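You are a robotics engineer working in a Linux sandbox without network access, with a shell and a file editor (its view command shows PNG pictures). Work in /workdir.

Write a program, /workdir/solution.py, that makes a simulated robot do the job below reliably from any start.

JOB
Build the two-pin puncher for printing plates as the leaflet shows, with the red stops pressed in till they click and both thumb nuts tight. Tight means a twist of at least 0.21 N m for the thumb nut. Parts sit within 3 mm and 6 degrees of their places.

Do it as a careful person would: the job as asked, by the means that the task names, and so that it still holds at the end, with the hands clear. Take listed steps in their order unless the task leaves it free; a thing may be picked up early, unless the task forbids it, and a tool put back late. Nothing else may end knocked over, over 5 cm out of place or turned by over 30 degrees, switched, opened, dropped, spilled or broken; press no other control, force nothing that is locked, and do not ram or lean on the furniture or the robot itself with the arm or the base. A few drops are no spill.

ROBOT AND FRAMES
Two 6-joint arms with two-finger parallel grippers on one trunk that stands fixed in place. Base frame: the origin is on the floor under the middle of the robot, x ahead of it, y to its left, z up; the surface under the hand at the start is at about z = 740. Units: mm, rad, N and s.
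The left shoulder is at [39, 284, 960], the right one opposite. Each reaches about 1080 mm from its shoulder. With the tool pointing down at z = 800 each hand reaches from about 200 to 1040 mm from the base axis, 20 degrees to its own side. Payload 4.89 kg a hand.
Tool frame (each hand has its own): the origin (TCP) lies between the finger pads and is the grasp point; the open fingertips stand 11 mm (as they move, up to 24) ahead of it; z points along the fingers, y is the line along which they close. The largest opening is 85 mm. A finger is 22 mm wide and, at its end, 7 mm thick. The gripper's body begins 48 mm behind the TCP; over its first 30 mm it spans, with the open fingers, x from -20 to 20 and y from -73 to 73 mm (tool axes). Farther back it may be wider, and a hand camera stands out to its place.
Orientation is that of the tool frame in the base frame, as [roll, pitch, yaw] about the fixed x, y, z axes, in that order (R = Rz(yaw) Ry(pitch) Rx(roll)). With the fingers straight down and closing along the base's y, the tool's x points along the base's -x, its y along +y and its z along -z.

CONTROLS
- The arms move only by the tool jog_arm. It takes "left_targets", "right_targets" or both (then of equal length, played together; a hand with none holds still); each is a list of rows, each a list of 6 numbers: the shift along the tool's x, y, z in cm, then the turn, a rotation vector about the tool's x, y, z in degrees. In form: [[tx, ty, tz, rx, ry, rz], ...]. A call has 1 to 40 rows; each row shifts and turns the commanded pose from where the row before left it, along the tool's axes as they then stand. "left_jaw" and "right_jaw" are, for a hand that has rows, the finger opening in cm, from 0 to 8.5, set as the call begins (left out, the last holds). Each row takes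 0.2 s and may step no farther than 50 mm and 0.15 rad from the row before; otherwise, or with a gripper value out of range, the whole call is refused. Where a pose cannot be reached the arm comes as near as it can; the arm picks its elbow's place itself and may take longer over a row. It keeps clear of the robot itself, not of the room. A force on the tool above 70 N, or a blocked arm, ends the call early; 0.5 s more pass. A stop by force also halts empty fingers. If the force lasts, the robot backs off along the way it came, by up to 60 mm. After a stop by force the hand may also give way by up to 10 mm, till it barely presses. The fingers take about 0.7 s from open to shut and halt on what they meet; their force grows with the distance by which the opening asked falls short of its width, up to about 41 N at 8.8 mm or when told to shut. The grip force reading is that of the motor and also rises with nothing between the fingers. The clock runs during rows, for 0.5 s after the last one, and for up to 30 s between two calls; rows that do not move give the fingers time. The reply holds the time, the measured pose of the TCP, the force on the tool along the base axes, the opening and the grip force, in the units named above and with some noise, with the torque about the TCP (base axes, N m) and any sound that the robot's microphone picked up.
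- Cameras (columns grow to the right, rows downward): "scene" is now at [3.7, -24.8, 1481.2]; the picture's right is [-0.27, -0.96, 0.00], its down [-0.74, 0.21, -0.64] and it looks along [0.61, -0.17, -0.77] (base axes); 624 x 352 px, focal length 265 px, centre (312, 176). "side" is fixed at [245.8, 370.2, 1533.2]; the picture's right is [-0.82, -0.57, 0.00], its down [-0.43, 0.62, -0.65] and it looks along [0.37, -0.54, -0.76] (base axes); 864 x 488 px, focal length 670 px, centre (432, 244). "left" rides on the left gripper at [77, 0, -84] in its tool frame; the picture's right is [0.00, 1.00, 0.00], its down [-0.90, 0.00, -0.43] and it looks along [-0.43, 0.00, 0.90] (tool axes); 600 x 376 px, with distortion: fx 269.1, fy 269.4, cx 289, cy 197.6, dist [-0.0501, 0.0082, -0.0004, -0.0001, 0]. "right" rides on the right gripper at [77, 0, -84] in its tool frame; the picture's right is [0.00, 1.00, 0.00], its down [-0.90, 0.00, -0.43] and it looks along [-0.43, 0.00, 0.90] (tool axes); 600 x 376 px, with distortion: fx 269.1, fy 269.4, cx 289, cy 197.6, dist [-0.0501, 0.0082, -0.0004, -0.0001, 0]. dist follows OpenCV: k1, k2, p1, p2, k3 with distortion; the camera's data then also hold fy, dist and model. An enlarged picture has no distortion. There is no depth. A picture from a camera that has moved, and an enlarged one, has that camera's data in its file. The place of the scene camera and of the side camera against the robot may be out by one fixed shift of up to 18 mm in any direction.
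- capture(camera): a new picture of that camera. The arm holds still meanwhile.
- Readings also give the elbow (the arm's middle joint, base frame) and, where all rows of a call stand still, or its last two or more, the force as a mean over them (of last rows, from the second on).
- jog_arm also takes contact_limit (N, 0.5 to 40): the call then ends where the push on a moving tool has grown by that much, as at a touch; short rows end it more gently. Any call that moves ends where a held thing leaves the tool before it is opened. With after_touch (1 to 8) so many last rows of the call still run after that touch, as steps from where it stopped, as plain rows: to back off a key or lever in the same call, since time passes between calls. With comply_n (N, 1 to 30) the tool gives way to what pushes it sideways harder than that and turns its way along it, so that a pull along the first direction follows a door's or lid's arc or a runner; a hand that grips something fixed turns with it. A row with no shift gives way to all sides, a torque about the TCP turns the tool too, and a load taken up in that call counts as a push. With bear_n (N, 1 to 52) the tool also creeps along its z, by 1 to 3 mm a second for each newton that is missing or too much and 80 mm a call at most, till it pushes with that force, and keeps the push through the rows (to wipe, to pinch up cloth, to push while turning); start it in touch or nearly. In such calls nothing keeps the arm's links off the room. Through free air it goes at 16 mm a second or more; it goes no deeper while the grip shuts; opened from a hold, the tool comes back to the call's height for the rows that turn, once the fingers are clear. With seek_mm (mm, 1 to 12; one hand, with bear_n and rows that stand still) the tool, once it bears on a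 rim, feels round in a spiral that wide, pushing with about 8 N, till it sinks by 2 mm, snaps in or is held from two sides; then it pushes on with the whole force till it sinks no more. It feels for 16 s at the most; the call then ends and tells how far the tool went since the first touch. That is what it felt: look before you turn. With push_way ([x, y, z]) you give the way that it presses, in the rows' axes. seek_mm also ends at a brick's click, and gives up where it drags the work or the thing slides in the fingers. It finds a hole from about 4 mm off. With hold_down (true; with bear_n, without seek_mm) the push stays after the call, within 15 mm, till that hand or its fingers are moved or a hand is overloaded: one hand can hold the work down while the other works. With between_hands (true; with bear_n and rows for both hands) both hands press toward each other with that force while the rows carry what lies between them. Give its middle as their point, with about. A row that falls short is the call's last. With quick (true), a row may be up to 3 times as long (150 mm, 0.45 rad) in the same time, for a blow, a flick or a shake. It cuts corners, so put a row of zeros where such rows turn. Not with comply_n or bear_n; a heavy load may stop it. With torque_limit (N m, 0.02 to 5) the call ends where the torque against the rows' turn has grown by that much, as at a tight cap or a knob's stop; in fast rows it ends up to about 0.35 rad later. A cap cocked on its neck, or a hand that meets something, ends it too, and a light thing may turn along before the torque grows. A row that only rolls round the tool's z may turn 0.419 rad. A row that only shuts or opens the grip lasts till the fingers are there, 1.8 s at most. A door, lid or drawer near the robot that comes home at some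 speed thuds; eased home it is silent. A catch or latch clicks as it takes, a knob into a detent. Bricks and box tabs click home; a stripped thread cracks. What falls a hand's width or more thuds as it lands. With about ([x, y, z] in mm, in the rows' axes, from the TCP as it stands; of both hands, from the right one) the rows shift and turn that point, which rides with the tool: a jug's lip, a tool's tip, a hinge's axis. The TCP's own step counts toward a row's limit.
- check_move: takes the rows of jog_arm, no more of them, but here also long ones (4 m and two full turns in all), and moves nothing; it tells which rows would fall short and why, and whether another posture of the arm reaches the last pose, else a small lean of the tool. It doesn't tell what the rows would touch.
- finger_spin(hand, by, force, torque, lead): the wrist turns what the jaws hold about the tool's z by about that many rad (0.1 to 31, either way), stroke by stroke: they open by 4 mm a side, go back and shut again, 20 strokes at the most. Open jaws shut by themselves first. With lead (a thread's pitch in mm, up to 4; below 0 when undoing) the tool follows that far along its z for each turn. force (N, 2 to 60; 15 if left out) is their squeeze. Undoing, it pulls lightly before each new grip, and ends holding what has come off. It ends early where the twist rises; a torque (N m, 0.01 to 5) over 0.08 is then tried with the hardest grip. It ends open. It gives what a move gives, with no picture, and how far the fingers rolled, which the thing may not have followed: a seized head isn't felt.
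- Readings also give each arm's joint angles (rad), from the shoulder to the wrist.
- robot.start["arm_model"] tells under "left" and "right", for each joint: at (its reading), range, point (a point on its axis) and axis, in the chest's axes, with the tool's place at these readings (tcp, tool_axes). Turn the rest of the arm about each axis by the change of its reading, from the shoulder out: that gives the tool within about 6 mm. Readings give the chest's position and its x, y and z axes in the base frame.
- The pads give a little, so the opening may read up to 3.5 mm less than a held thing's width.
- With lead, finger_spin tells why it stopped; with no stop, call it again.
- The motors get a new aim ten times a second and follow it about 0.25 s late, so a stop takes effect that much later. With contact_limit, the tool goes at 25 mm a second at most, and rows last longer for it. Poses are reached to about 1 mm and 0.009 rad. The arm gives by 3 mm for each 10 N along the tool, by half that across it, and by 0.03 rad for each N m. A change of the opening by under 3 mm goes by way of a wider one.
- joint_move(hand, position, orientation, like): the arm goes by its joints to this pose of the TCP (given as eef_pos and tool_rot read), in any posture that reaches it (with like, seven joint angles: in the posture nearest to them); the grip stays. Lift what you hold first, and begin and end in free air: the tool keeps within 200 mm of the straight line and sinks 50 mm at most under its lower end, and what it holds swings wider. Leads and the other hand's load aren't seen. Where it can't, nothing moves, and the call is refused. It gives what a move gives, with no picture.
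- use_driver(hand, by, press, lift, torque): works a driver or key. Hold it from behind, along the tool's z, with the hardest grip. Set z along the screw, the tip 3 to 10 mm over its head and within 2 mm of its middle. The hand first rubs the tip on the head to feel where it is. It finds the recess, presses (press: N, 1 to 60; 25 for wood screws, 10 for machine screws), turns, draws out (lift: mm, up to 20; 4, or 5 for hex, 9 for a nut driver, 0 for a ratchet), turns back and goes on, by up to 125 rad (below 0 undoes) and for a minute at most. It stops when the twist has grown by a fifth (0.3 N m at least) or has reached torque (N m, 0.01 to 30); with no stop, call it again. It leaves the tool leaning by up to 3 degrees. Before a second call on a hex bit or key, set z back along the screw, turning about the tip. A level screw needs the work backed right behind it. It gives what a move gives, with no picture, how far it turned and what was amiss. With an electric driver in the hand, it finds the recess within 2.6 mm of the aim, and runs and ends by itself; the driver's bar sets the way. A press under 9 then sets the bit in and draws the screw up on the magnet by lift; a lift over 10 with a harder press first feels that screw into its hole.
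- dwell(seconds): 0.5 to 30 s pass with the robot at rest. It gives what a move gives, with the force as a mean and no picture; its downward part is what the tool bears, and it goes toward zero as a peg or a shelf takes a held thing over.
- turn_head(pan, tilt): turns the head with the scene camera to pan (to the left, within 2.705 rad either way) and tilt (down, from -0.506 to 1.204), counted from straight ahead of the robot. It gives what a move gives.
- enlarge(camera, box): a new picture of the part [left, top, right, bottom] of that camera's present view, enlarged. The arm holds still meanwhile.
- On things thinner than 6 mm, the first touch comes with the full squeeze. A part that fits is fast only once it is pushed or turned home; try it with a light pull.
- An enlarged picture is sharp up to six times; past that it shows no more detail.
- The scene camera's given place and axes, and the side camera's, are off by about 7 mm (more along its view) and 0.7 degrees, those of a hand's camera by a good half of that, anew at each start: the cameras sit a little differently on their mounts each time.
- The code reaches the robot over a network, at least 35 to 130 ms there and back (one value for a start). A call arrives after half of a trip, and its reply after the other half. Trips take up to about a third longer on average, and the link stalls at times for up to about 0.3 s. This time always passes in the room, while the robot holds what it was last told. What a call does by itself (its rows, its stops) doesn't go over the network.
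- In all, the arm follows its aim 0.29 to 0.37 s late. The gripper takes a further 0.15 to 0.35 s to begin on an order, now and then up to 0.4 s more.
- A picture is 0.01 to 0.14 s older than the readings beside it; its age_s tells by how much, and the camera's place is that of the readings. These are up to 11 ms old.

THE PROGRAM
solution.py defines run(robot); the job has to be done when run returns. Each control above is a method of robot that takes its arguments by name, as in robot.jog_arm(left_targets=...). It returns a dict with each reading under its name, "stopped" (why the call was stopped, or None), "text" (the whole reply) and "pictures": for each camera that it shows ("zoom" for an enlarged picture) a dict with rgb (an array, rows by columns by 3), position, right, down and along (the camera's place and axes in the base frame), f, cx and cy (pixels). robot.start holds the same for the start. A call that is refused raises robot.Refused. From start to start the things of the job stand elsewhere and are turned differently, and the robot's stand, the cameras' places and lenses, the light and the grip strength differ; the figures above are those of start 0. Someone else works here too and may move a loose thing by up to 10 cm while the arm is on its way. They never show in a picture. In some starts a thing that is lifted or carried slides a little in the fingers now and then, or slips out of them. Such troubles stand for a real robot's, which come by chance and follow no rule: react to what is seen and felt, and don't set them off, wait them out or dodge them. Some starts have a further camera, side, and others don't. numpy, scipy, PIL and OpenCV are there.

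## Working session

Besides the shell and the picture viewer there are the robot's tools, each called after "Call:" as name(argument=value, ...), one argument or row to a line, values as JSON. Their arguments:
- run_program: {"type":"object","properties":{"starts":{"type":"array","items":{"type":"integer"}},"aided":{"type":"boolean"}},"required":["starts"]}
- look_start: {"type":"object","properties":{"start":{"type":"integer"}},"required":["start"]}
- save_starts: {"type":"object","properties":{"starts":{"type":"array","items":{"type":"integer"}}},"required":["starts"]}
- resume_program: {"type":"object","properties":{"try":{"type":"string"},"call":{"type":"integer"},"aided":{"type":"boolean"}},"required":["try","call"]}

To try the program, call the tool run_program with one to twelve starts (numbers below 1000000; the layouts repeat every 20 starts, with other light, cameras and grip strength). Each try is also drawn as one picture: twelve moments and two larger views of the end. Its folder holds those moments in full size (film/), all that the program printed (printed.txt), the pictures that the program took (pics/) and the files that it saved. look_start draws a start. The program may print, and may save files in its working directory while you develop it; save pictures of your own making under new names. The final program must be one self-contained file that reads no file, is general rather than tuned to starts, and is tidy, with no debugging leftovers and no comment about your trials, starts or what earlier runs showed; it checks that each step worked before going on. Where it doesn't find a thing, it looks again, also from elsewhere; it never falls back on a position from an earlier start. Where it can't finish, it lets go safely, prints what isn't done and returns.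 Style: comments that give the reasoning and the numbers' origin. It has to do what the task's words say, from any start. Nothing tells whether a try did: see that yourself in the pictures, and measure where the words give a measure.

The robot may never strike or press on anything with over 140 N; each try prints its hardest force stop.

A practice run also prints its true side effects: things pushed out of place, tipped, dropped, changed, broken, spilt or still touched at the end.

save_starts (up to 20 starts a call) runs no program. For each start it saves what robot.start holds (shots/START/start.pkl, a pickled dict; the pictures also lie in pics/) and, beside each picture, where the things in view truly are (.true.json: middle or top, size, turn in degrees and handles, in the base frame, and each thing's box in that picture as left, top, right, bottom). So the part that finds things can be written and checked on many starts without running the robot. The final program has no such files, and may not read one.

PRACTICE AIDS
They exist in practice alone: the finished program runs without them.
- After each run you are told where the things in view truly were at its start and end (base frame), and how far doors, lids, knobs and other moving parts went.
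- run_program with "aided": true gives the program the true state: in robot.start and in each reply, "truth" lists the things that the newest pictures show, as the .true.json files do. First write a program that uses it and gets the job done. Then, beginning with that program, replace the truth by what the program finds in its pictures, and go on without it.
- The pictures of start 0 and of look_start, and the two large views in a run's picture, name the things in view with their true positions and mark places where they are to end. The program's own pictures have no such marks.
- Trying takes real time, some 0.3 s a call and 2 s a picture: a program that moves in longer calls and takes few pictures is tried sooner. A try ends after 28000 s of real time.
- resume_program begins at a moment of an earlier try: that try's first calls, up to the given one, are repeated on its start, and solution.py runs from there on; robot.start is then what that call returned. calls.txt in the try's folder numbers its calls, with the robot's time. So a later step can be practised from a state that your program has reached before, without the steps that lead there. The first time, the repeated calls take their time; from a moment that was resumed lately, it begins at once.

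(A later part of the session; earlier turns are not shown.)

```bash
cd /workdir && cat src/60_bench.py src/65_holds.py
```

```text
# ------------------------------------------------- the bench and its survey

@dataclass(eq=False)
class Part:
    kind: Kind
    pose: np.ndarray
    proud: float = 0.0  # how far a mounted stop or nut has yet to be pressed or screwed down


class Bench:
    """What is known of the table, and how the hands get about over it."""

    HIGH = TABLE + 335  # the fingertips clear the leaflets by 50 mm

    def __init__(self, robot):
        self.hands = [Hand(robot, side) for side in ('left', 'right')]
        self.room = self.base = self.block = None
        self.others = None  # masks of what the first survey showed besides the parts
        self.loose = []
        self.built = []  # the mounted parts, with their poses in the base's frame
        self.askew = 0.0  # turns all close looks, so that a second search sees things anew

    def body(self, but=None):
        return body_of(BASE) + [(part.kind.shape, part.pose) for part in self.built if part is not but]

    def solids(self, but=None):
        solids = [(shape, self.base @ T) for shape, T in self.body(but)]
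        solids += [(part.kind.shape, part.pose) for part in self.loose if part is not but]
        return solids if self.block is None else solids + [(BLOCK, self.block)]

    def wanted(self, kind):
        return len(kind.seats) - sum(part.kind is kind for part in self.built)

    def missing(self, kind):
        return self.wanted(kind) - sum(part.kind is kind for part in self.loose)

    # Getting about

    def parking(self, hand):
        """Out at the hand's own side, where the other has the whole table to itself."""
        return hand_down((340, 640 * hand.outward, self.HIGH))

    def parked(self, hand):
        return flat_distance(hand.aim, self.parking(hand)) < 20

    def park(self, hand):
        if not self.parked(hand):
            self.travel(hand, self.parking(hand), 85)

    def use(self, hand):
        self.park(self.hands[hand is self.hands[0]])

    def route(self, hand, goal, opening, ground, bulge):
        """Poses that follow the ground to above the goal, in an arc that wide, and their cost.

        A held part is kept low and, where that is no great way round, over bare
        table: there a fall does no harm.
        """
        way = (goal - hand.aim)[:3, 3] * (1, 1, 0)
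        path = [hand.aim] + hand.between(hand.aim, goal, 20 / (1 + 2 * abs(bulge) / max(norm(way), 1)))
        arc = bulge * np.sin(np.linspace(0, np.pi, len(path)))
        path = [shifted(T, aside * np.cross(EZ, unit(way))) for T, aside in zip(path, arc)]
        held = [apply(T, hand.load.hull() if hand.load else [(0, 0, 0)]) for T in path]
        lifts = []
        for T, load in zip(path, held):
            points = np.vstack([*outreach(hand, T, opening), load])
            lifts.append((ground[self.room.cells(points)] - points[:, 2]).max() + (14 if hand.load else 25))
        straight = np.array([T[2, 3] for T in path])
        # Be up in good time before a thing, and stay up till past it.
        z = maximum_filter1d(straight + lifts, 3 if hand.load else 5)
        floor = slice(None, None, len(path) - 1 if hand.load else 1)
        z[floor] = np.maximum(z, straight)[floor]
        index = np.arange(len(z))
        z = (z - 30 * abs(index - index[:, None])).max(1)
        path = [shifted(T, up * EZ) for T, up in zip(path, z - straight)]
        if min(map(hand.spare_reach, path)) < min(5, hand.spare_reach(hand.aim) - 1):
            return np.inf, path
        cost = len(path) + abs(np.diff(np.r_[straight[0], z, straight[-1]])).sum() / 20
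        if hand.load:
            cost += sum((load[:, 2].min() + up - TABLE) / 25 + (ground[self.room.cells(load)].max() > TABLE)
                        for load, up in zip(held, z - straight))
            return cost, path
        return cost, path[:-1:2] + path[-1:]

    def travel(self, hand, goal, opening=None):
        """Go to a pose by the best route that is clear, with the fingers at that opening."""
        if self.room is None:
            above = [shifted(T, max(0, self.HIGH - T[2, 3]) * EZ) for T in (hand.aim, goal)]
            return hand.go(*above, goal, jaw=opening)
        far = flat_distance(hand.aim, goal)
        bulges = [b for b in (0, 30, -30, 60, -60, 100, -100, 160, -160) if abs(b) <= far / 2]
        # A narrow margin is for when the wide one would call for a great climb.
        routes = []
        for margin, penalty in ((20, 0), (10, 40), (5, 100)):
            if any(cost < penalty + far / 20 for cost, _ in routes):
                break
            ground = self.room.ground(self.solids(), margin)
            for bulge in bulges:
                cost, path = self.route(hand, goal, max(opening or 0, hand.opening), ground, bulge)
                routes.append((cost + penalty, path))
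        for cost, path in sorted(routes, key=lambda route: route[0])[:5]:
            if cost < np.inf and hand.can_go(*path, goal):
                note('  route', round(cost), [round(T[2, 3] - TABLE) for T in path] if hand.load else '')
                if (opening or 0) > hand.opening + 5 and path[0][2, 3] > hand.aim[2, 3] + 1:
                    hand.go(path[0])  # out from between things, before the fingers spread
                return hand.go(*path, goal, step=25 if hand.load else 45, jaw=opening)
        raise Trouble(f'the {hand.side} hand has no way to {np.round(goal[:3, 3])}')

    def vantage(self, hand, point, turn=0.0, lean=0.0, offset=(0, -50, 280)):
        """Go where the camera has the point at `offset` in its own axes; false if it can't.

        What is out of reach or blocked gives way to a leaning look from afar.
        """
        self.use(hand)
        other = self.hands[hand is self.hands[0]]
        for ease in np.linspace(0, 1, 5):
            yaw = hand.heading(hand_down(point)) + (turn + self.askew) * (1 - ease)
            T = hand_down(point, yaw, lean + (0.5 - lean) * ease)
            T = shifted(T, point - apply(T @ hand.mount, offset))
            if (hand.spare_reach(T) > 15 and flat_distance(T, other.aim) > 300
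                    and not crowding(outreach(hand, T, 85), self.room, self.solids(), 20)):
                self.travel(hand, T, 85)
                return True
        return False

    def nearest_hands(self, point):
        return sorted(self.hands, key=lambda hand: -hand.spare_reach(hand_down(point)) - 1e3 * hand.calibrated)

    def two_views(self, point, radius):
        """Close pictures of a spot from the left and from the right, some 45 degrees apart."""
        far = np.clip(180 + radius, 215, 300)
        for hand in self.nearest_hands(point):
            looks = ((-0.9, -0.2, (-35, -10, far)), (0.9, 0, (40, 0, far)))
            views = [hand.look(point, radius + 40) for look in looks if self.vantage(hand, point, *look)]
            if len(views) == 2:
                return views
        return None

    # Finding the base

    def survey(self):
        """Pictures of the whole table from above, each spot in two or more of them."""
        for hand, rows in zip(self.hands, ((500, 250, 0), (-500, -250))):
            self.use(hand)
            hand.survey = []
            for i, y in enumerate(rows):
                for x in (350, 520, 690, 860)[::(1, -1)[i % 2]]:
                    # Leaning the camera forward makes up for what the arm can't reach.
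                    tried = (hand_down((x - 300 * lean, y, self.HIGH), 0, lean) for lean in np.arange(0, 1, 0.05))
                    goal = next(T for T in tried if hand.spare_reach(T) > 15)
                    hand.go(goal, jaw=85) if hand.survey else self.travel(hand, goal, 85)
                    # The part of the picture that looks nearly straight down, twice enlarged.
                    hand.survey.append(hand.enlarge(np.tile(hand.middle, 2) + (-150, -158, 150, 30)))

    def views(self):
        return [view for hand in self.hands for view in hand.survey]

    def map_room(self):
        self.room = Room(self.views(), self.solids())

    def find_base(self):
        found = sweep(self.views(), BASE, AREA)
        if not found:
            raise Trouble('the base is not to be seen')
        self.base = found[0]

    def calibrate_cameras(self):
        """Learn each hand camera's place from views of the bare base, the nearer arm first."""
        middle, known = apply(self.base, (0, 0, 20)), False
        for hand in self.nearest_hands(middle):
            # Yaws and leans far apart, and the base in different parts of the picture.
            looks = ((0, -0.3, (0, 0, 300)), (-1.5, 0, (60, 0, 280)), (0.4, 0.25, (-70, 0, 300)),
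                     (1.5, 0, (50, -30, 270)), (1.3, -0.3, (-60, 0, 330)))
            views = [hand.look(apply(self.base, BASE.shape.corners))
                     for look in looks if self.vantage(hand, middle, *look)]
            if len(views) < 3:
                continue
            mount, base, miss = calibrate(views, hand.mount, body_of(BASE), self.base, known)
            note('CAL', hand.side, len(views), base[:3, 3], np.degrees(yaw_of(base)), miss, (inv(stated_mount()) @ mount)[:3, 3])
            if not miss < 0.5:
                raise Trouble(f"the {hand.side} camera's views of the base disagree by {miss:.1f} mm")
            hand.mount, hand.calibrated, self.base, known = mount, True, base, True
            for view in hand.survey:
                view.place(mount)

    def follow_base(self, hand):
        """The base lies loose: look where it was, and then up to 10 cm away and turned."""
        if self.vantage(hand, apply(self.base, (0, 0, 20))):
            for search, turns in ((5, [0]), (110, np.radians(range(-45, 46, 3))), (5, [0])):
                view = hand.look(apply(self.base, BASE.shape.corners), 8 + search)
                T, share = max((fit(view, self.body(), self.base @ upright((0, 0, 0), turn), ON_TABLE, search)
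                                for turn in turns), key=lambda found: found[1])
                moved = norm(apply(T, NUT.seats) - apply(self.base, NUT.seats)).max()
                note('BASE', T[:3, 3] - self.base[:3, 3], 'moved', round(moved, 2), round(share, 2))
                if share > 0.5 and moved > 1.2:  # less than that is the one picture's own error
                    self.base = T
                if share > 0.5 and search == 5:
                    return
        raise Trouble('the base is not where it was')

    # Checking what is built

    def offset_of(self, part, views):
        """How far a mounted part is seen from where it should be; infinite if it isn't seen there."""
        seat, cover = shifted(self.base @ part.pose, part.proud * EZ), self.solids(part)
        T, share = fit_edges(views, lambda view, S: view.edges(body_of(part.kind), S, cover),
                             seat, SLIDE, 4 if len(views) == 1 else 0, 2)
        note('PLACED', part.kind.name, (inv(seat) @ T)[:3, 3], round(share, 2))
        return (T - seat)[:3, 3] if share > 0.5 else np.full(3, np.inf)

    def confirm(self, part):
        """Look at a mounted part from two sides, and strike it off if it isn't in its seat."""
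        shape = part.kind.shape
        views = self.two_views(apply(self.base @ part.pose, shape.waist), shape.radius)
        if views and norm(self.offset_of(part, views)) > 3:
            self.built.remove(part)
        return part in self.built

    def check_built(self):
        """A knock may have thrown out any part that is neither fastened nor under another."""
        for part in list(self.built):
            core = apply(part.pose, part.kind.shape.core)
            covered = any(other.kind.shape.hides(apply(inv(other.pose), core), 1e5 * EZ).any()
                          for other in self.built if other is not part)
            if not covered and (part.proud or part.kind not in (STOP, NUT)):
                self.confirm(part)

    # Finding the loose parts

    def find_standing(self):
        """Find the parts that stand as at the start; after a mishap only those that haven't moved count."""
        before, self.loose = self.loose, []
        for kind in SEARCH_ORDER:
            for T in sweep(self.views(), kind, AREA, self.solids()) if self.wanted(kind) else []:
                same = any(part.kind is kind and norm((part.pose - T)[:3, 3]) < 4 and tilt_of(part.pose) < 0.1
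                           for part in before)
                if self.missing(kind) and (same or self.others is None):
                    self.loose.append(Part(kind, T))
        stops = [part.pose[:3, 3] for part in self.loose if part.kind is STOP]
        if self.block is None and len(stops) == 2:
            T = upright((*np.mean(stops, 0)[:2], TABLE), np.arctan2(*(stops[0] - stops[1])[1::-1]))
            self.block = best_of(self.views(), BLOCK, [T @ pose(x * EX) for x in (0, -40, 40)])
        self.map_room()
        self.others = self.others or self.room.large_things()

    def find_stray(self, kind, near):
        """Look closely at the likeliest spots for a part that has fallen or been moved."""
        standing = [apply(T, kind.shape.waist) for T in sweep(self.views(), kind, AREA, self.solids())]
        fallen = strays(self.views(), kind, self.solids(), self.others)
        fallen.sort(key=lambda spot: norm(spot[:2] - near[:2]) / 1e3 - spot[3])
        note('STRAYS', kind.name, np.round(standing).tolist(), [np.round(s, 2).tolist() for s in fallen[:4]])
        # It may also have dropped straight into a seat, where it would hardly show.
        seated = apply(self.base, self.free_seats(kind)) + kind.shape.waist
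        spots = []
        for spot in [*standing[:2], *(spot[:3] for spot in fallen[:4]), *seated]:
            if all(norm(spot[:2] - other[:2]) > 10 for other in spots):
                spots.append(spot)
        return any(self.examine(kind, spot) for spot in spots)

    def examine(self, kind, spot):
        """Book a part of this kind as it lies near a spot; false if there is none."""
        solids, radius = self.solids(), kind.shape.radius
        views = self.two_views(spot, radius + 20)
        # It lies on the table or on something that stands within its own reach.
        top = max([kind.foot] + [shape.highest(T) for shape, T in solids
                                 if shape.distance(apply(inv(T), [(*spot[:2], T[2, 3] + 5)]))[0] < radius + 20])
        T = views and posture(views, kind, spot, np.arange(TABLE, min(top, TABLE + 85) + 6, 10), solids)
        note('EXAMINE', kind.name, spot, None if T is None else (np.round(apply(T, kind.shape.height / 2 * EZ), 1), round(np.degrees(tilt_of(T)))), sorted([d[:4] for d in DBG])[-1:]); DBG.clear()
        if T is None:
            return False
        for seat in self.free_seats(kind):
            off = inv(self.base @ pose(seat)) @ T
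            square = not kind.shape.boxes or min(abs(wrap(yaw_of(off) - turn)) for turn in kind.turns) < 0.04
            if square and tilt_of(off) < 0.1 and norm(off[:2, 3]) < 2 and abs(off[2, 3]) < kind.proud + 2.5:
                self.built.append(Part(kind, pose(seat), max(off[2, 3], 0.1) if kind.proud else 0))
                return True
        self.loose.append(Part(kind, T))
        return True

    def free_seats(self, kind):
        return [seat for seat in kind.seats if not any(np.allclose(seat, part.pose[:3, 3]) for part in self.built)]

    def take_stock(self, near):
        """Find out where everything is, at the start or after a mishap `near` a point."""
        self.survey()
        if self.others is None:
            self.find_base()
            self.map_room()
            self.calibrate_cameras()
        else:
            self.map_room()
            self.follow_base(self.nearest_hands(self.base[:3, 3])[0])
            self.check_built()
        self.find_standing()
        note('TRUTH', list({(t['name'], tuple(t['centre']), t['tilt']) for v in TRUTHS[-20:] for t in v if t.get('tilt')})); TRUTHS.clear()
        for kind in SEARCH_ORDER:
            while self.missing(kind) and self.find_stray(kind, near):
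                self.map_room()
        note('FOUND', [(p.kind.name, *np.round(p.pose[:2, 3]).astype(int).tolist()) for p in self.loose])


# ------------------------------------------------------- ways to hold a part

class Way(NamedTuple):
    """A way to take a part, and what is then done with it."""
    cost: float
    holds: list         # poses of the tool in the part's frame, any of which will do
    width: float
    lean: float = None  # the hand's as it puts the part on the table; None if it goes to its seat


def hold_at(point, yaw, lean, width, beyond=0.0):
    """The tool's pose with the fingertips so far beyond a point."""
    return hand_down(point, yaw, lean) @ pose((beyond - tip_lead(width)) * EZ)


def off_floor(kind, T, hold, width, by):
    """The hold moved up till the fingertips' corners are `by` mm over what the part at T rests on."""
    short = kind.shape.lowest(T) + by - tip_height(T @ hold, width)
    return inv(T) @ shifted(T @ hold, max(short, 0) * EZ)


def standing_hold(kind, yaw, lean=0.0):
    return off_floor(kind, np.eye(4), hold_at((0, 0, 0), yaw, lean, kind.width), kind.width, kind.tips)


def ways_to_hold(kind, T):
    """The ways to get on with a part at T, the most direct first.

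    The gripper clears the table when it leans between -65 and 35 degrees, so one
    carry can turn a part by a quarter: a lying one onto its foot, one that is
    upside down onto its side. Where the fingers have no room for that, the part
    is first moved to a bare spot as it is.
    """
    shape, tilt = kind.shape, np.degrees(tilt_of(T))
    if tilt < 25:
        for lean, yaw in itertools.product(np.radians((0, 8, 16, 24)), kind.yaws):
            holds = [off_floor(kind, T, standing_hold(kind, yaw + turn, lean), kind.width, 2) for turn in kind.turns]
            yield Way(200 * lean, holds, kind.width)
            # A last resort, where only the other hand reaches the seat.
            yield Way(5000 + 200 * lean, holds[::3], kind.width, lean)
        return

    def holds(point, width, yaws, lean, end_lean, floor):
        """With the fingertips past the point and off the floor, both before and after the carry."""
        found = [off_floor(kind, T, inv(T) @ hold_at(point, yaw, lean, width, 8), width, 2) for yaw in yaws]
        return [off_floor(kind, hand_down((0, 0, 0), 0, end_lean) @ inv(hold), hold, width, floor) for hold in found]

    waist, top_end = apply(T, shape.waist), np.arctan2(T[1, 2], T[0, 2])
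    yaws = top_end + np.array(kind.turns if tilt > 160 else (0, np.pi))
    if tilt < 100:
        # Fingertips 4 mm lower than usual leave it 2 mm short of its seat at most.
        lean = np.radians(tilt / 3)
        righting = holds(waist, kind.width, [top_end], -2 * lean, lean, max(2, kind.tips - 4))
        yield Way(0, righting, kind.width)
        if kind not in (STOP, PIN):  # these would topple on the table
            yield Way(250, righting, kind.width, lean)
    elif tilt > 160:
        # A stop's head is so small that it has to be let go 3 mm over the table.
        lean = np.radians(30)
        yield Way(0, holds(waist, kind.width, yaws, lean, -2 * lean, -3), kind.width, -2 * lean)
    yield Way(250, holds(waist, kind.width, yaws, 0, 0, 2), kind.width, 0)
    if abs(tilt - 90) < 10 and not shape.boxes:
        # By its ends, and off-centre, in case it lies along a wall.
        middles = apply(T, shape.height / 2 * EZ) + np.outer((0, 6, -6), np.cross(EZ, T[:3, 2]))
        yield Way(400, [hold for middle in middles for hold in holds(middle, shape.height, yaws + np.pi / 2, 0, 0, 2)],
                  shape.height, 0)


def either_way(kind, T):
    """The poses that a part may be taken to have: some that lie can be stood on either end."""
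    return [T, kind.shape.flipped(T)] if kind in EITHER_END_UP and tilt_of(T) > np.radians(80) else [T]
```

```bash
cd /workdir && cat src/70_job.py; cat dev/m10.py dev/story.py build.sh dev/lib.py
```

```text
# ------------------------------------------------------------------ the job

class Move(NamedTuple):
    hand: Hand
    part: Part
    start: np.ndarray  # the part's pose now
    way: Way
    hold: np.ndarray
    target: np.ndarray = None


class Job(Bench):
    """Choosing, carrying and fastening the parts, and getting over mishaps."""

    def __init__(self, robot):
        super().__init__(robot)
        self.mishaps = (Trouble, robot.Refused, np.linalg.LinAlgError)
        self.tried = []   # tool poses that have failed since the last part was mounted
        self.detours = 0  # how often a part has been put on the table since then
        self.last_spot = AREA.mean(0)

    # Planning. A cost of 200 is as bad as a graze.

    def awkwardness(self, hand, T, width, solids, headroom):
        """What it costs to have the tool at T: a tight spot, a twisted wrist, a stretched arm."""
        spare = min(hand.spare_reach(T), hand.spare_reach(shifted(T, headroom * EZ)))
        slices = outreach(hand, T, width + 14)
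        if spare < 10 or slices[FINGER_SLICES:, :, 2].min() < TABLE + 12:
            return np.inf
        failures = sum(norm((T - S)[:3, 3]) < 6 and norm(turn_between(T, S)) < 0.5 for S in self.tried)
        return (crowding(slices, self.room, solids, 10) + 150 * failures
                + 3 * hand.twist(T) ** 2 + max(0, 80 - spare) / 6)

    def reluctance(self, hand):
        return 200 * (not hand.calibrated) + 5 * self.parked(hand)

    def bare_spots(self, hand, part):
        """Places on the table with room for a part, not far from it and from the base."""
        spots = grid(range(360, 900, 40), range(-600, 601, 40), [TABLE])
        bare = self.room.ground(self.solids(part), 0) <= TABLE
        room = self.room.distances(bare)[self.room.cells(spots)] - part.kind.shape.radius
        costs = (norm(spots - part.pose[:3, 3]) + 2 * norm(spots - self.base[:3, 3])) / 10 - np.minimum(room, 80)
        return [spots[i] for i in np.argsort(costs)
                if room[i] > 15 and hand.spare_reach(hand_down(spots[i])) > 60][:10]

    def best_target(self, move):
        """The seat, or the place on the table, to which a move had best lead, and its cost."""
        hand, kind, solids = move.hand, move.part.kind, self.solids(move.part)
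        if move.way.lean is None:
            targets = [self.base @ upright(seat, turn) for seat in self.free_seats(kind) for turn in kind.turns]
        else:
            targets = [kind.shape.resting(hand_down(spot, yaw, move.way.lean) @ inv(move.hold), spot)
                       for spot in self.bare_spots(hand, move.part) for yaw in np.radians(range(0, 360, 30))]

        def cost(T):
            # Judged from 4 mm up, as the fingertips end close over the floor whichever way they come.
            now = self.awkwardness(hand, shifted(T @ move.hold, 4 * EZ), move.way.width, solids, kind.rise + 40)
            if now == np.inf or not 25 < np.degrees(tilt_of(T)) < 100:
                return now
            # A part that is left lying has to be righted from there.
            return now + min(self.awkwardness(other, S @ next(ways_to_hold(kind, S)).holds[0], kind.width, solids, 75)
                             for other in self.hands for S in either_way(kind, T))

        return min(((cost(T), T) for T in targets), key=lambda found: found[0], default=(np.inf, None))

    def plan(self, kind):
        """The cheapest move for a part of this kind; targets are weighed only for moves that might win."""
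        parts = [part for part in self.loose if part.kind is kind]
        if not parts:
            raise Trouble(f'no loose {kind.name} is to be seen')
        # One that has fallen comes first, as it may lie in the other's way.
        parts = [part for part in parts if abs(part.pose[2, 3] - kind.foot) > 2] or parts
        queue = []
        for part in parts:
            solids = self.solids(part)
            for start in either_way(kind, part.pose):
                for way, hand in itertools.product(ways_to_hold(kind, start), self.hands):
                    costs = [self.awkwardness(hand, start @ hold, way.width, solids, 75) for hold in way.holds]
                    queue.append((min(costs) + way.cost * (1 + self.detours) + self.reluctance(hand),
                                  Move(hand, part, start, way, way.holds[np.argmin(costs)])))
        while queue := sorted((entry for entry in queue if entry[0] < np.inf), key=lambda entry: entry[0]):
            cost, move = queue.pop(0)
            if move.target is None:
                more, target = self.best_target(move)
                queue.append((cost + more, move._replace(target=target)))
                continue
            self.use(move.hand)
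            ends = [T @ move.hold for T in (move.start, move.target)]
            if move.hand.can_go(*(shifted(T, up * EZ) for T in ends for up in (50, 4))):
                note(f'===== {kind.name} {move.hand.side} cost {cost:.0f} lean {np.degrees(tilt_of(ends[0] @ pose(rotvec=np.pi * EX))):.0f} way {move.way.cost:.0f} {move.way.lean} w{move.way.width} twists', np.array([move.hand.twist(T) for T in ends]), move.start[:3, 3], move.target[:3, 3], 'spare', [round(move.hand.spare_reach(T)) for T in ends])
                return move
            self.tried += ends
        raise Trouble(f'no hand reaches the {kind.name} and its place')

    # Taking a part

    def pick(self, move):
        hand, kind, width = move.hand, move.part.kind, move.way.width
        shape, body, cover = kind.shape, body_of(kind), self.solids(move.part)
        over = shape.highest(move.start) + 12 - tip_height(move.start @ move.hold, width)
        self.travel(hand, shifted(move.start @ move.hold, over * EZ), width + 14)
        # This last look also shows whether someone has moved it meanwhile.
        view = hand.look(apply(move.start, shape.corners), 12)
        has_yaw = shape.boxes or 0.4 < tilt_of(move.start) < 2.7
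        T, share = fit(view, body, move.start, ON_TABLE if has_yaw else SLIDE_FLAT, 8, cover)
        note('LOOK', T[:3, 3] - move.start[:3, 3], round(np.degrees(norm(turn_between(T, move.start))), 1), round(share, 2))
        if share < 0.45:
            raise Trouble(f'the {kind.name} is not where it was seen')
        grip = T @ move.hold
        hand.settle(shifted(grip, (over - 8) * EZ))
        if hand.feel(grip, 4, step=2):
            if hand.tcp[2, 3] > grip[2, 3] + 3:
                raise Trouble(f'the fingers met something at the {kind.name}')
            hand.rise(2, step=1)  # that was only the floor
        hand.set_jaw(0)
        # The pads give, so the opening reads up to 3.5 mm small.
        if not -4 < hand.opening - width < 2:
            raise Trouble(f'the fingers shut to {hand.opening:.1f} mm on the {kind.name}')
        # While the part still rests, its height is known, and one picture fixes it well.
        view = hand.look(apply(T, shape.corners), 10)
        held, share = fit(view, body, T, ON_TABLE if shape.boxes else SLIDE_FLAT, 3, cover)
        hand.load = Load(kind, width, view, held, cover)
        note('GRIP', held[:3, 3] - T[:3, 3], hand.load.grip[:3, 3], round(share, 2))
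        self.loose.remove(move.part)
        hand.rise(12, step=4)

    # Putting it down

    def lower(self, hand, target, rise, force=4):
        """Bring the held part over a pose, and slowly down from `rise`; true if it touched anything."""
        load = hand.load
        self.travel(hand, shifted(target @ inv(load.grip), (rise + 12) * EZ))
        load.follow(hand.look(apply(hand.tcp @ load.grip, load.kind.shape.corners), 10))
        goal = target @ inv(load.grip)
        hand.settle(shifted(goal, (rise + 3) * EZ))
        hand.heard = ''
        return hand.feel(shifted(goal, -5 * EZ), force)

    def insert(self, hand, target):
        """Lower the held part into its seat, feeling round for it if it lands on the rim."""
        load, kind = hand.load, hand.load.kind

        def deep():
            # A part on the rim stays at least 4.3 mm short; a stop's click is the surer sign.
            note('DEPTH', apply(inv(target), apply(hand.tcp @ load.grip, kind.shape.corners[::2]).mean(0)), hand.heard)
            return (hand.tcp @ load.grip)[2, 3] - target[2, 3] < kind.proud + 2.8

        for spiral in (3, 6):
            if not self.lower(hand, target, kind.rise, 8 if kind is STOP else 4) and not hand.clicked:
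                break
            for _ in range(2):
                if hand.clicked if kind is STOP else deep():
                    return
                hand.seek(10, spiral)
            if deep():
                return
            hand.rise(kind.rise + 12, step=4)
        raise Trouble(f'the {kind.name} does not go into its seat')

    def release(self, hand):
        load, hand.load = hand.load, None
        top = load.kind.shape.highest(hand.tcp @ load.grip)
        hand.set_jaw(load.width + 10)
        hand.rise(top + 8 - tip_height(hand.tcp, load.width))

    def let_go(self, hand, width):
        """After a mishap: put back what is still held, or else set it down on the spot."""
        if hand.load:
            try:
                self.lower(hand, hand.load.origin, hand.load.kind.rise)
            except self.mishaps:
                if hand.load:
                    hand.feel(shifted(hand.aim, (TABLE - hand.aim[2, 3]) * EZ), 4, step=3)
        hand.load = None
        hand.set_jaw(width + 10)
        hand.rise(45, step=10)

    def carry(self, move):
        hand, kind = move.hand, move.part.kind
        try:
            self.pick(move)
            if move.way.lean is None:
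                self.insert(hand, move.target)
            else:
                self.lower(hand, move.target, 0)
            self.release(hand)
        except self.mishaps as mishap:
            note('MISHAP', mishap)
            self.tried += [T @ move.hold for T in (move.start, move.target)]
            self.loose = [part for part in self.loose if part is not move.part]
            self.last_spot = hand.tcp[:2, 3]
            self.let_go(hand, move.way.width)
            raise
        self.last_spot = move.target[:2, 3]
        if move.way.lean is None:
            self.book(hand, Part(kind, inv(self.base) @ move.target, 0 if kind is STOP and hand.clicked else kind.proud))
        else:
            self.detours += 1
            if not self.examine(kind, apply(move.target, kind.shape.waist)) or self.detours > 5:
                raise Trouble(f'the {kind.name} does not come to lie as it should')

    def book(self, hand, part):
        """Count a part as mounted, if it is seen in its seat on the base as that now lies."""
        self.built.append(part)
        view = hand.look(apply(self.base @ part.pose, part.kind.shape.corners), 12)
        self.follow_base(hand)
        if norm(self.offset_of(part, [view])) > 3 and not self.confirm(part):
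            raise Trouble(f'the {part.kind.name} is not in its seat')
        self.tried, self.detours = [], 0

    # Fastening

    def stance(self, part, hold, width, stroke):
        """The hand, and its pose, for working on a mounted part in clockwise strokes of that angle."""
        solids = self.solids(part)

        def grip(turn):
            return self.base @ part.pose @ upright((0, 0, 0), turn) @ hold

        def cost(hand, turn):
            return 4 * self.reluctance(hand) + sum(self.awkwardness(hand, grip(turn - by), width, solids, 30)
                                                   for by in np.linspace(0, stroke, 6))

        hand, turn = min(itertools.product(self.hands, part.kind.turns), key=lambda way: cost(*way))
        note('FASTEN', part.kind.name, hand.side, round(min(1e9, cost(hand, turn))))
        self.use(hand)
        self.tried.append(grip(turn))
        return hand, grip(turn)

    def press(self, stop):
        """Push a stop home with the shut fingertips. With no click even at 20 N it was home already."""
        hand, touch = self.stance(stop, hold_at(STOP.shape.height * EZ, 0, 0, 0), 0, 0)
        self.travel(hand, shifted(touch, 15 * EZ), 0)
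        hand.settle(shifted(touch, 5 * EZ))
        hand.heard = ''
        there = hand.feel(shifted(touch, -4 * EZ), 4) and hand.tcp[2, 3] < touch[2, 3] + 3.5
        for force in (12, 20):
            if there and not hand.clicked:
                hand.jog(hand.STILL * 8, bear_n=force)
                hand.aim, hand.doubt = hand.tcp, 4.0
        hand.rise(20)
        if not there:
            self.built.remove(stop)
            raise Trouble('the red stop is not in its hole')
        stop.proud, self.tried = 0, []
        self.follow_base(hand)

    def tighten(self, nut):
        """Spin a nut down till the twist reaches 0.3 N m, safely over the 0.21 asked, and it is seen on the plate."""
        hand, grip = self.stance(nut, standing_hold(NUT, 0), NUT.width, 2.7)
        tight = False
        for _ in range(6):
            self.travel(hand, shifted(grip, 28 * EZ), NUT.width + 10)
            offset = self.offset_of(nut, [hand.look(apply(self.base @ nut.pose, NUT.shape.corners), 16)])
            if norm(offset) > 4:
                self.built.remove(nut)
                raise Trouble('the thumb nut is not on its stud')
            height = np.clip(nut.proud + offset[2], 0, 8)
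            if tight and height < 1.5:
                nut.proud, self.tried = 0, []
                return self.follow_base(hand)
            hand.settle(shifted(grip, height * EZ))
            stopped = hand.call('finger_spin', hand=hand.side, by=31, force=30, torque=0.3, lead=PITCH)
            tight = 'rose to the torque' in (stopped or '')
            nut.proud = max(0.1, height - PITCH * abs(hand.reply['fingers rolled']) / (2 * np.pi))
            hand.aim, hand.doubt = hand.tcp, 1.0
            note('SPIN', (inv(grip) @ hand.tcp)[:3, 3], hand.reply['fingers rolled'], stopped)
            hand.rise(25)
        raise Trouble('the thumb nut does not tighten')

    # The whole

    def undone(self):
        """What is left to do, in the leaflet's order, each as its name and the step that does it."""
        for kind in LEAFLET_ORDER:
            for part in self.built:
                if part.kind is kind and part.proud:
                    yield f'fasten a {kind.name}', partial(self.tighten if kind is NUT else self.press, part)
            for _ in range(self.wanted(kind)):
                yield f'mount a {kind.name}', lambda kind=kind: self.carry(self.plan(kind))

    def work(self):
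        """Work till all is done, or till six tries in a row have got no further."""
        failures, furthest = 0, 0
        while failures < 6:
            try:
                self.take_stock(self.last_spot)
                for _, step in iter(lambda: next(self.undone(), None), None):
                    step()
                    if len(self.built) > furthest:
                        failures, furthest = 0, len(self.built)
                return
            except self.mishaps as mishap:
                print(f'Looking again: {mishap}')
                note('TROUBLE', mishap)
                failures += 1
                self.askew = 0.5 * np.sin(2 * failures)

    def finish(self):
        for hand in self.hands:
            try:
                self.park(hand)
            except self.mishaps as mishap:
                print(f'The {hand.side} hand stays where it is: {mishap}')
        left = [name for name, _ in self.undone()]
        print('Not done: ' + ', '.join(left) if left else 'The puncher is built.')


def run(robot):
    job = Job(robot)
    job.work()
    job.finish()


# ---- artificial slips (dev only)
import os
class Dropper(Job):
    P = 0.5
    def __init__(self, robot):
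        super().__init__(robot)
        self.rng = np.random.default_rng(int(os.getcwd().split('start')[-1]) + 77)
        self.drops = {i for i in range(14) if self.rng.random() < self.P}
        note('DROPS', self.drops)
    def lower(self, hand, target, rise, force=4):
        if len(self.built) in self.drops and rise:
            self.drops.discard(len(self.built))
            go, got, load = hand.go, [], hand.load
            hand.go = lambda *g, **k: got.extend(g)
            try: self.travel(hand, shifted(target @ inv(load.grip), (rise + 12) * EZ))
            finally: hand.go = go
            path = hand.way(got, 25); i = max(1, int(len(path) * self.rng.uniform(0.25, 1.0)) - 2)
            hand.follow(path[:i]); hand.load = None
            hand.follow(path[i:i + 3], jaw=load.width + 12)
            note('DROP', load.kind.name, np.round(apply(inv(self.base), (hand.tcp @ load.grip)[:3, 3])))
            raise Trouble(f'dropped {load.kind.name}')
        return super().lower(hand, target, rise, force)
def run(robot):
    job = Dropper(robot)
    job.work()
    job.finish()
import sys,re,glob
# story.py run: what happened round each trouble
for d in sorted(glob.glob(f'/workdir/runs/{sys.argv[1]}'+('' if 'start' in sys.argv[1] else '*'))):
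    print('##',d.split('/')[-1]); on=False; call=''
    for l in open(d+'/trace.txt'):
        l=re.sub(r'np\.(float|int)\d+\(([^)]*)\)',r'\2',l.rstrip()); l=re.sub(r'\s+',' ',l).replace('[ ','[').replace(' ]',']').replace('array','')
        if l.startswith(' #'):
            call=l.split()[0]
            if 'force' in l and 'stopped' in l and 'as much as was asked' not in l: print('   FORCE',l[:170])
            continue
        w=l.split()[0] if l.strip() else ''
        if w in('MISHAP','TROUBLE'): 
            if not (w=='TROUBLE' and l[8:]==last): print(call,l[:110])
            on=True; last=l[7:]
        elif w=='DROP': print(call,l)
        elif w=='TRUTH' and on and l!='TRUTH []': print('   ',l[6:200])
        elif w=='EXAMINE': print('   ',call,re.sub(r'\[\(.*?(-?\d+), ([\d.]+), ([\d.]+), (\d+)\)\]$',lambda m:m[0][:34],l[8:])[:150])
        elif w=='=====' and on: m=re.match(r'===== (.*) twists',l); print('   ',call,m[1]); 
        elif w=='FASTEN' and 'stop' in l: print('   ',call,l)
        elif w=='PLACED' and prev=='BASE': on=False
        elif w=='BASE' and float(l.split('moved')[1].split()[0])>1.2: print('   ',call,l)
        if w and w!='route': prev=w
        last=locals().get('last','')
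#!/bin/sh
# ./build.sh [extra file]: the whole program, plus an experiment that may replace run()
cd /workdir
cat src/*.py "$@" > solution.py
python3 -m py_compile solution.py
import glob,sys,os
for f in sorted(glob.glob('/workdir/src/[1-5]*.py')): exec(open(f).read())
def load(run):
    d=sorted(glob.glob(f"/workdir/runs/{run}*"))[0]; P=sorted(glob.glob(d+'/pics/*_zoom.png'),key=lambda f:int(os.path.basename(f).split('_')[0])); K=sorted(glob.glob(d+'/v*.pkl'),key=lambda f:int(os.path.basename(f)[1:-4])); out={}
    for p,k in zip(P[-len(K):],K):
        m=pickle.load(open(k,'rb')); m['png']=p; out[int(os.path.basename(k)[1:-4])]=m
    return out
def view(m):
    pic=dict(m['pic'],rgb=cv2.imread(m['png'])[...,::-1].copy()); return View(pic,m['tcp'],m['mount'],m['green'] if 'green' in m else table_tint(cv2.imread(os.path.dirname(m['png'])+f'/000_{m["side"]}.png')[...,::-1]))
def draw(v,*bodies,g=0.7):
    im=(255*(v.rgb[:376,:600,::-1]/255.)**g).astype(np.uint8).copy()
    for (b,T),col in zip(bodies,itertools.cycle([(0,0,255),(255,0,255),(255,255,0)])):
        for u in v.edges(b,T)[1]: im[min(im.shape[0]-1,int(round(u[1]))),min(im.shape[1]-1,int(round(u[0])))]=col
    out=np.zeros((376,600,3),np.uint8); out[:im.shape[0],:im.shape[1]]=im
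    return out
def sheet(ims,cols=2,name='/workdir/pics/a.png',scale=1):
    ims=list(ims)
    while len(ims)%cols: ims.append(np.zeros_like(ims[0]))
    im=np.vstack([np.hstack(ims[i:i+cols]) for i in range(0,len(ims),cols)])
    cv2.imwrite(name,cv2.resize(im,None,fx=scale,fy=scale,interpolation=cv2.INTER_AREA))
import json
NAMES={'punch base':'base','punch die':'die','back stop':'stop','spacer':'spacer','guide plate':'plate','thumb nut':'nut','die spring':'spring','punch pin':'pin','press bar':'bar'}
def truth(s):
    out={}
    for f in glob.glob(f'/workdir/shots/{s}/pics/*.true.json'):
        for t in json.load(open(f))['things']: out[(t['name'],tuple(t['centre']))]=t
    return list(out.values())
def parts(s):
    return [(NAMES[t['name']],upright((*t['centre'][:2],t['foot_top_z'][0]),np.radians(t['yaw']))) for t in truth(s) if t['name'] in NAMES]
def survey(s):
    M=load(f'{14 if s<10 else 15:03d}_start{s}' if s else '014_start0')
    return [M[k] for k in sorted(M)]
def views_of(s,cal=True):
    M=pickle.load(open('/workdir/dev/mounts.pkl','rb')).get(s,{}); out=[]
    for m in survey(s)[:20]:
        v=view(m); v.side=m['side']
        if cal and m['side'] in M: v.place(M[m['side']])
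        out.append(v)
    return out
```

```bash
cd /workdir && sed -i "s/if 'force' in l and 'stopped' in l and 'as much as was asked' not in l/if 'force' in l and 'stopped' in l and 'as much as was asked' not in l and ' fin ' not in l/" dev/story.py && python3 dev/story.py 021_start8 | cut -c1-220; python3 dev/story.py 021_start14 | cut -c1-220
```

```text
## 021_start8
#74 MISHAP the die slipped out of the right hand
    [('punch die', (622.0, 46.0, 750.0), 90)]
    #125 red stop [850. 332. 800.] (([849.3, 331.7, 780.1]), 0) [(165, 0.99, 1.0, 1)]
    #129 red stop [834. 368. 790.] (([830.9, 367.1, 780.5]), 0) [(163, 0.95, 1.0, 0)]
    #133 die [622. 48. 750.] (([622.4, 45.5, 750.]), 90) [(203, 0.85, 1.0, 90)]
    #133 die left cost 58 lean 60 way 0 None w20
#166 DROP die [-6. -53. 33.]
#166 MISHAP dropped die
    #220 red stop [850. 332. 800.] (([849.3, 331.7, 780.7]), 0) [(169, 0.98, 1.0, 1)]
    #224 red stop [834. 368. 790.] (([831.4, 367.3, 780.8]), 0) [(105, 0.83, 1.0, 2)]
    #228 die [638. 36. 750.6] (([638.6, 35.6, 750.6]), 0) [(295, 0.87, 0.8, 0)]
#260 DROP red stop [-156. 60. 44.]
#260 MISHAP dropped red stop
    #318 red stop [794. 260. 750.] (([793. , 254.3, 746.9]), 90) [(223, 0.94, 1.0, 90)]
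    #322 red stop [850. 332. 800.] (([849.1, 331.7, 780.7]), 0) [(167, 0.98, 1.0, 1)]
#324 MISHAP the red stop is not where it was seen
    #382 red stop [794. 360. 750.] (([797.1, 357.9, 746.9]), 90) [(154, 0.81, 1.0, 90)]
    #386 red stop [850. 332. 800.] (([849. , 331.8, 780.7]), 0) [(164, 0.93, 1.0, 2)]
    #407 red stop [560. 240. 746.89] (([559.5, 235.5, 746.9]), 90) [(217, 0.9, 1.0, 91)]
    #430 FASTEN red stop left 0
#450 DROP red stop [-190. 92. 40.]
#450 MISHAP dropped red stop
    #508 red stop [818. 260. 750.] (([819.3, 264.7, 746.9]), 90) [(207, 0.89, 1.0, 92)]
    #529 red stop [560. 80. 746.9] (([561.5, 77.1, 746.9]), 90) [(194, 0.89, 1.0, 90)]
    #553 FASTEN red stop right 1
#617 DROP guide plate [33. 99. 66.]
#617 MISHAP dropped guide plate
    #685 guide plate [854.7 13.9 746.5] None [(-54, 0.89, 1.0, 0)]
    #689 guide plate [854. 68. 750.] None [(-752, 0.32, 0.72, 2)]
    #693 guide plate [830. 64. 780.] None [(-780, 0.31, 0.81, 13)]
    #698 guide plate [854. -32. 750.] None [(-640, 0.29, 0.85, 1)]
    #702 guide plate [826. -44. 790.] None [(-590, 0.3, 0.43, 7)]
    #707 guide plate [720.98 59.96 781.5] None [(0, 0.0, 0.24, 0)]
    #711 spring [806. 4. 760.] (([806.1, 5.5, 751.9]), 0) [(294, 0.89, 1.0, 1)]
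    #715 pin [854. 68. 750.] None [(-68, 0.39, 0.72, 134)]
    #719 pin [830. 64. 780.] (([809.2, 70.4, 765.9]), 0) [(218, 0.83, 0.97, 0)]
#719 TROUBLE no loose guide plate is to be seen
    #786 guide plate [854.77 13.71 746.5] None [(-26, 0.85, 1.0, 1)]
    #790 guide plate [854. 60. 750.] None [(-670, 0.28, 0.86, 0)]
    #794 guide plate [830. 68. 780.] None [(-725, 0.34, 0.28, 6)]
    #799 guide plate [854. -32. 750.] None [(-700, 0.28, 0.86, 0)]
    #803 guide plate [830. -44. 780.] None [(-743, 0.3, 0.75, 0)]
    #808 guide plate [720.98 59.96 781.5] None [(0, 0.0, 0.19, 0)]
    #812 spring [806. 4. 750.] (([805.9, 5.3, 751.9]), 0) [(310, 0.89, 1.0, 0)]
    #816 pin [854. 60. 750.] None [(-38, 0.51, 0.96, 140)]
    #820 pin [830. 68. 780.] (([809.1, 70.4, 765.9]), 0) [(184, 0.79, 1.0, 0)]
#820 TROUBLE no loose guide plate is to be seen
    #886 guide plate [855.34 14.32 746.5] None [(-65, 0.84, 1.0, 1)]
    #890 guide plate [854. 60. 750.] None [(-722, 0.27, 0.86, 14)]
    #894 guide plate [830. 68. 780.] None [(-705, 0.36, 0.31, 3)]
    #899 guide plate [854. -32. 750.] None [(-616, 0.3, 0.86, 0)]
    #903 guide plate [830. -44. 780.] None [(-558, 0.36, 0.36, 4)]
    #908 guide plate [720.98 59.96 781.5] None [(0, 0.0, 0.2, 0)]
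    #912 spring [806. 4. 760.] (([806.2, 5.1, 751.9]), 0) [(307, 0.9, 1.0, 0)]
    #916 pin [854. 60. 750.] None [(-55, 0.48, 0.83, 132)]
    #920 pin [830. 68. 780.] (([809. , 70.7, 765.9]), 0) [(166, 0.82, 1.0, 0)]
#920 TROUBLE no loose guide plate is to be seen
    #986 guide plate [855.13 13.89 746.5] None [(-77, 0.89, 1.0, 0)]
    #990 guide plate [854. 60. 750.] None [(-718, 0.29, 0.91, 8)]
    #994 guide plate [830. 68. 780.] None [(-824, 0.28, 0.78, 13)]
    #999 guide plate [854. -32. 750.] None [(-622, 0.32, 0.87, 0)]
    #1003 guide plate [826. -44. 790.] None [(-612, 0.29, 0.44, 12)]
    #1008 guide plate [720.98 59.96 781.5] None [(0, 0.0, 0.21, 0)]
    #1012 spring [806. 8. 750.] (([806.2, 5.2, 751.9]), 0) [(320, 0.91, 1.0, 0)]
    #1016 pin [854. 60. 750.] None [(-67, 0.42, 0.89, 141)]
    #1020 pin [830. 68. 780.] (([809.1, 70.4, 765.9]), 0) [(193, 0.8, 0.94, 0)]
#1020 TROUBLE no loose guide plate is to be seen
    #1086 guide plate [854.73 14.06 746.5] None [(36, 0.86, 1.0, 1)]
    #1090 guide plate [854. 60. 750.] None [(-672, 0.33, 0.72, 16)]
    #1094 guide plate [830. 68. 780.] None [(-748, 0.36, 0.28, 5)]
    #1099 guide plate [854. -32. 750.] None [(-680, 0.28, 0.87, 1)]
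    #1103 guide plate [826. -44. 790.] None [(-607, 0.32, 0.34, 9)]
    #1108 guide plate [720.98 59.96 781.5] None [(0, 0.0, 0.21, 0)]
    #1112 spring [806. 4. 750.] (([806. , 5.4, 751.9]), 0) [(318, 0.89, 1.0, 0)]
    #1116 pin [854. 60. 750.] None [(-60, 0.43, 0.76, 135)]
    #1120 pin [830. 68. 780.] (([809.1, 70.4, 765.9]), 0) [(195, 0.79, 1.0, 0)]
#1120 TROUBLE no loose guide plate is to be seen
## 021_start14
#70 DROP die [-47. 65. 33.]
#70 MISHAP dropped die
    #120 red stop [814. 92. 800.] (([817.6, 91.3, 780.7]), 0) [(101, 0.88, 1.0, 3)]
    #124 red stop [826. 132. 790.] (([823.4, 130.8, 780.1]), 0) [(162, 0.95, 1.0, 1)]
    #129 die [564. -234. 750.6] (([564. , -234.6, 750.6]), 0) [(245, 0.9, 0.83, 1)]
    #129 die right cost 6 lean 0 way 0 None w20
#160 MISHAP the die slipped out of the right hand
    #215 red stop [814. 92. 800.] (([817.3, 91.2, 780.2]), 0) [(165, 0.96, 1.0, 1)]
    #219 red stop [826. 132. 790.] (([823.4, 130.6, 780.8]), 0) [(171, 0.96, 1.0, 1)]
    #224 die [712. -26. 750.6] (([714.9, -25.2, 750.]), 90) [(157, 0.75, 0.97, 90)]
#230 MISHAP the right hand stopped 15 mm short (None)
    #286 red stop [814. 92. 800.] (([817.2, 90.8, 780.3]), 0) [(147, 0.9, 1.0, 2)]
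    #290 red stop [826. 132. 790.] (([823.4, 130.5, 780.4]), 0) [(136, 0.93, 1.0, 2)]
    #295 die [712. -26. 750.6] (([714.5, -25.2, 750.]), 90) [(213, 0.85, 0.97, 91)]
    #300 pin [642. 32. 750.] (([632.2, 22.6, 748.]), 90) [(233, 0.82, 0.98, 91)]
#356 DROP red stop [-9. 285. 15.]
#356 MISHAP dropped red stop
    #413 red stop [722. -76. 760.] (([723.3, -75.4, 750.3]), 0) [(191, 0.96, 1.0, 1)]
    #418 pin [642. 32. 750.] (([632.5, 22.5, 748.]), 90) [(211, 0.83, 0.88, 90)]
#450 MISHAP the spacer slipped out of the right hand
    #509 spacer [704. 98. 747.5] (([703.9, 98.1, 747.5]), 0) [(192, 0.78, 1.0, 1)]
    #513 pin [642. 32. 750.] (([632.3, 22.4, 748.]), 90) [(195, 0.78, 0.91, 90)]
#571 DROP guide plate [0. -0. 73.]
#571 MISHAP dropped guide plate
    #637 guide plate [538. -276. 770.] None [(-589, 0.33, 0.82, 6)]
    #641 guide plate [562. -272. 750.] None [(-631, 0.3, 0.9, 2)]
    #645 guide plate [638. -336. 750.] None [(-550, 0.22, 0.89, 0)]
    #649 guide plate [674. -348. 760.] None [(-699, 0.26, 0.69, 12)]
    #653 guide plate [536.67 -345.3 781.5] None [(0, 0.0, 0.29, 0)]
    #657 pin [538. -276. 770.] None [(-28, 0.41, 0.91, 45)]
    #660 pin [562. -272. 750.] None []
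    #664 pin [638. -336. 750.] None [(-67, 0.4, 0.91, 178)]
    #668 pin [674. -348. 760.] None [(-147, 0.34, 1.0, 96)]
    #672 pin [568.88 -385.69 813.05] None [(0, 0.0, 0.85, 87)]
    #676 pin [488.87 -325.71 813.05] None [(-32, 0.43, 0.81, 63)]
#676 TROUBLE no loose guide plate is to be seen
    #740 guide plate [538. -276. 770.] None [(-527, 0.17, 0.76, 9)]
    #744 guide plate [562. -272. 750.] None [(-542, 0.31, 0.94, 8)]
    #748 guide plate [634. -332. 760.] None [(-591, 0.42, 0.74, 18)]
    #752 guide plate [674. -348. 760.] None [(-637, 0.29, 0.73, 9)]
    #756 guide plate [536.67 -345.3 781.5] None [(0, 0.0, 0.23, 0)]
    #760 pin [538. -276. 770.] None [(-51, 0.36, 0.92, 134)]
    #763 pin [562. -272. 750.] None []
    #767 pin [634. -332. 760.] None [(-91, 0.4, 0.96, 134)]
    #771 pin [674. -348. 760.] None [(-143, 0.29, 0.98, 132)]
    #775 pin [568.88 -385.69 813.05] None [(-42, 0.39, 0.69, 172)]
    #779 pin [488.87 -325.71 813.05] None [(-35, 0.5, 0.2, 154)]
#779 TROUBLE no loose guide plate is to be seen
    #843 guide plate [538. -276. 770.] None [(-545, 0.17, 0.72, 7)]
    #847 guide plate [562. -272. 750.] None [(-621, 0.17, 0.78, 9)]
    #851 guide plate [638. -336. 750.] None [(-634, 0.38, 0.75, 6)]
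    #855 guide plate [678. -352. 760.] None [(-684, 0.25, 0.68, 9)]
    #859 guide plate [536.67 -345.3 781.5] None [(0, 0.0, 0.22, 0)]
    #863 pin [538. -276. 770.] None [(17, 0.5, 1.0, 55)]
    #866 pin [562. -272. 750.] None []
    #870 pin [638. -336. 750.] None [(-73, 0.35, 0.77, 142)]
    #874 pin [678. -352. 760.] None [(-137, 0.29, 1.0, 100)]
    #878 pin [568.88 -385.69 813.05] None [(0, 0.0, 0.67, 93)]
    #882 pin [488.87 -325.71 813.05] None [(-33, 0.47, 0.69, 170)]
#882 TROUBLE no loose guide plate is to be seen
    #946 guide plate [558. -292. 760.] None [(-322, 0.33, 0.72, 11)]
    #950 guide plate [554. -268. 760.] None [(-538, 0.21, 0.88, 11)]
    #954 guide plate [638. -336. 750.] None [(-638, 0.32, 0.75, 4)]
    #958 guide plate [674. -348. 760.] None [(-531, 0.16, 0.48, 15)]
    #962 guide plate [536.67 -345.3 781.5] None [(66, 0.43, 0.2, 9)]
    #965 pin [558. -292. 760.] None []
    #965 pin [554. -268. 760.] None []
    #969 pin [638. -336. 750.] None [(-70, 0.44, 1.0, 49)]
    #973 pin [674. -348. 760.] None [(-133, 0.31, 0.94, 136)]
    #977 pin [568.88 -385.69 813.05] None [(-10, 0.0, 0.81, 93)]
    #981 pin [488.87 -325.71 813.05] None [(-15, 0.51, 0.83, 83)]
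#981 TROUBLE no loose guide plate is to be seen
    #1045 guide plate [562. -276. 760.] None [(-479, 0.41, 0.94, 9)]
    #1049 guide plate [538. -280. 770.] None [(-535, 0.22, 0.8, 4)]
    #1053 guide plate [638. -336. 750.] None [(-602, 0.14, 0.88, 9)]
    #1057 guide plate [678. -352. 760.] None [(-685, 0.23, 0.69, 10)]
    #1061 guide plate [536.67 -345.3 781.5] None [(0, 0.0, 0.22, 0)]
    #1065 pin [562. -276. 760.] None []
    #1069 pin [538. -280. 770.] None [(-77, 0.12, 0.67, 90)]
    #1073 pin [638. -336. 750.] None [(-85, 0.41, 0.91, 45)]
    #1077 pin [678. -352. 760.] None [(-138, 0.34, 0.97, 129)]
    #1081 pin [568.88 -385.69 813.05] None [(-35, 0.38, 0.62, 177)]
    #1085 pin [488.87 -325.71 813.05] None [(-44, 0.27, 0.41, 169)]
#1085 TROUBLE no loose guide plate is to be seen
```

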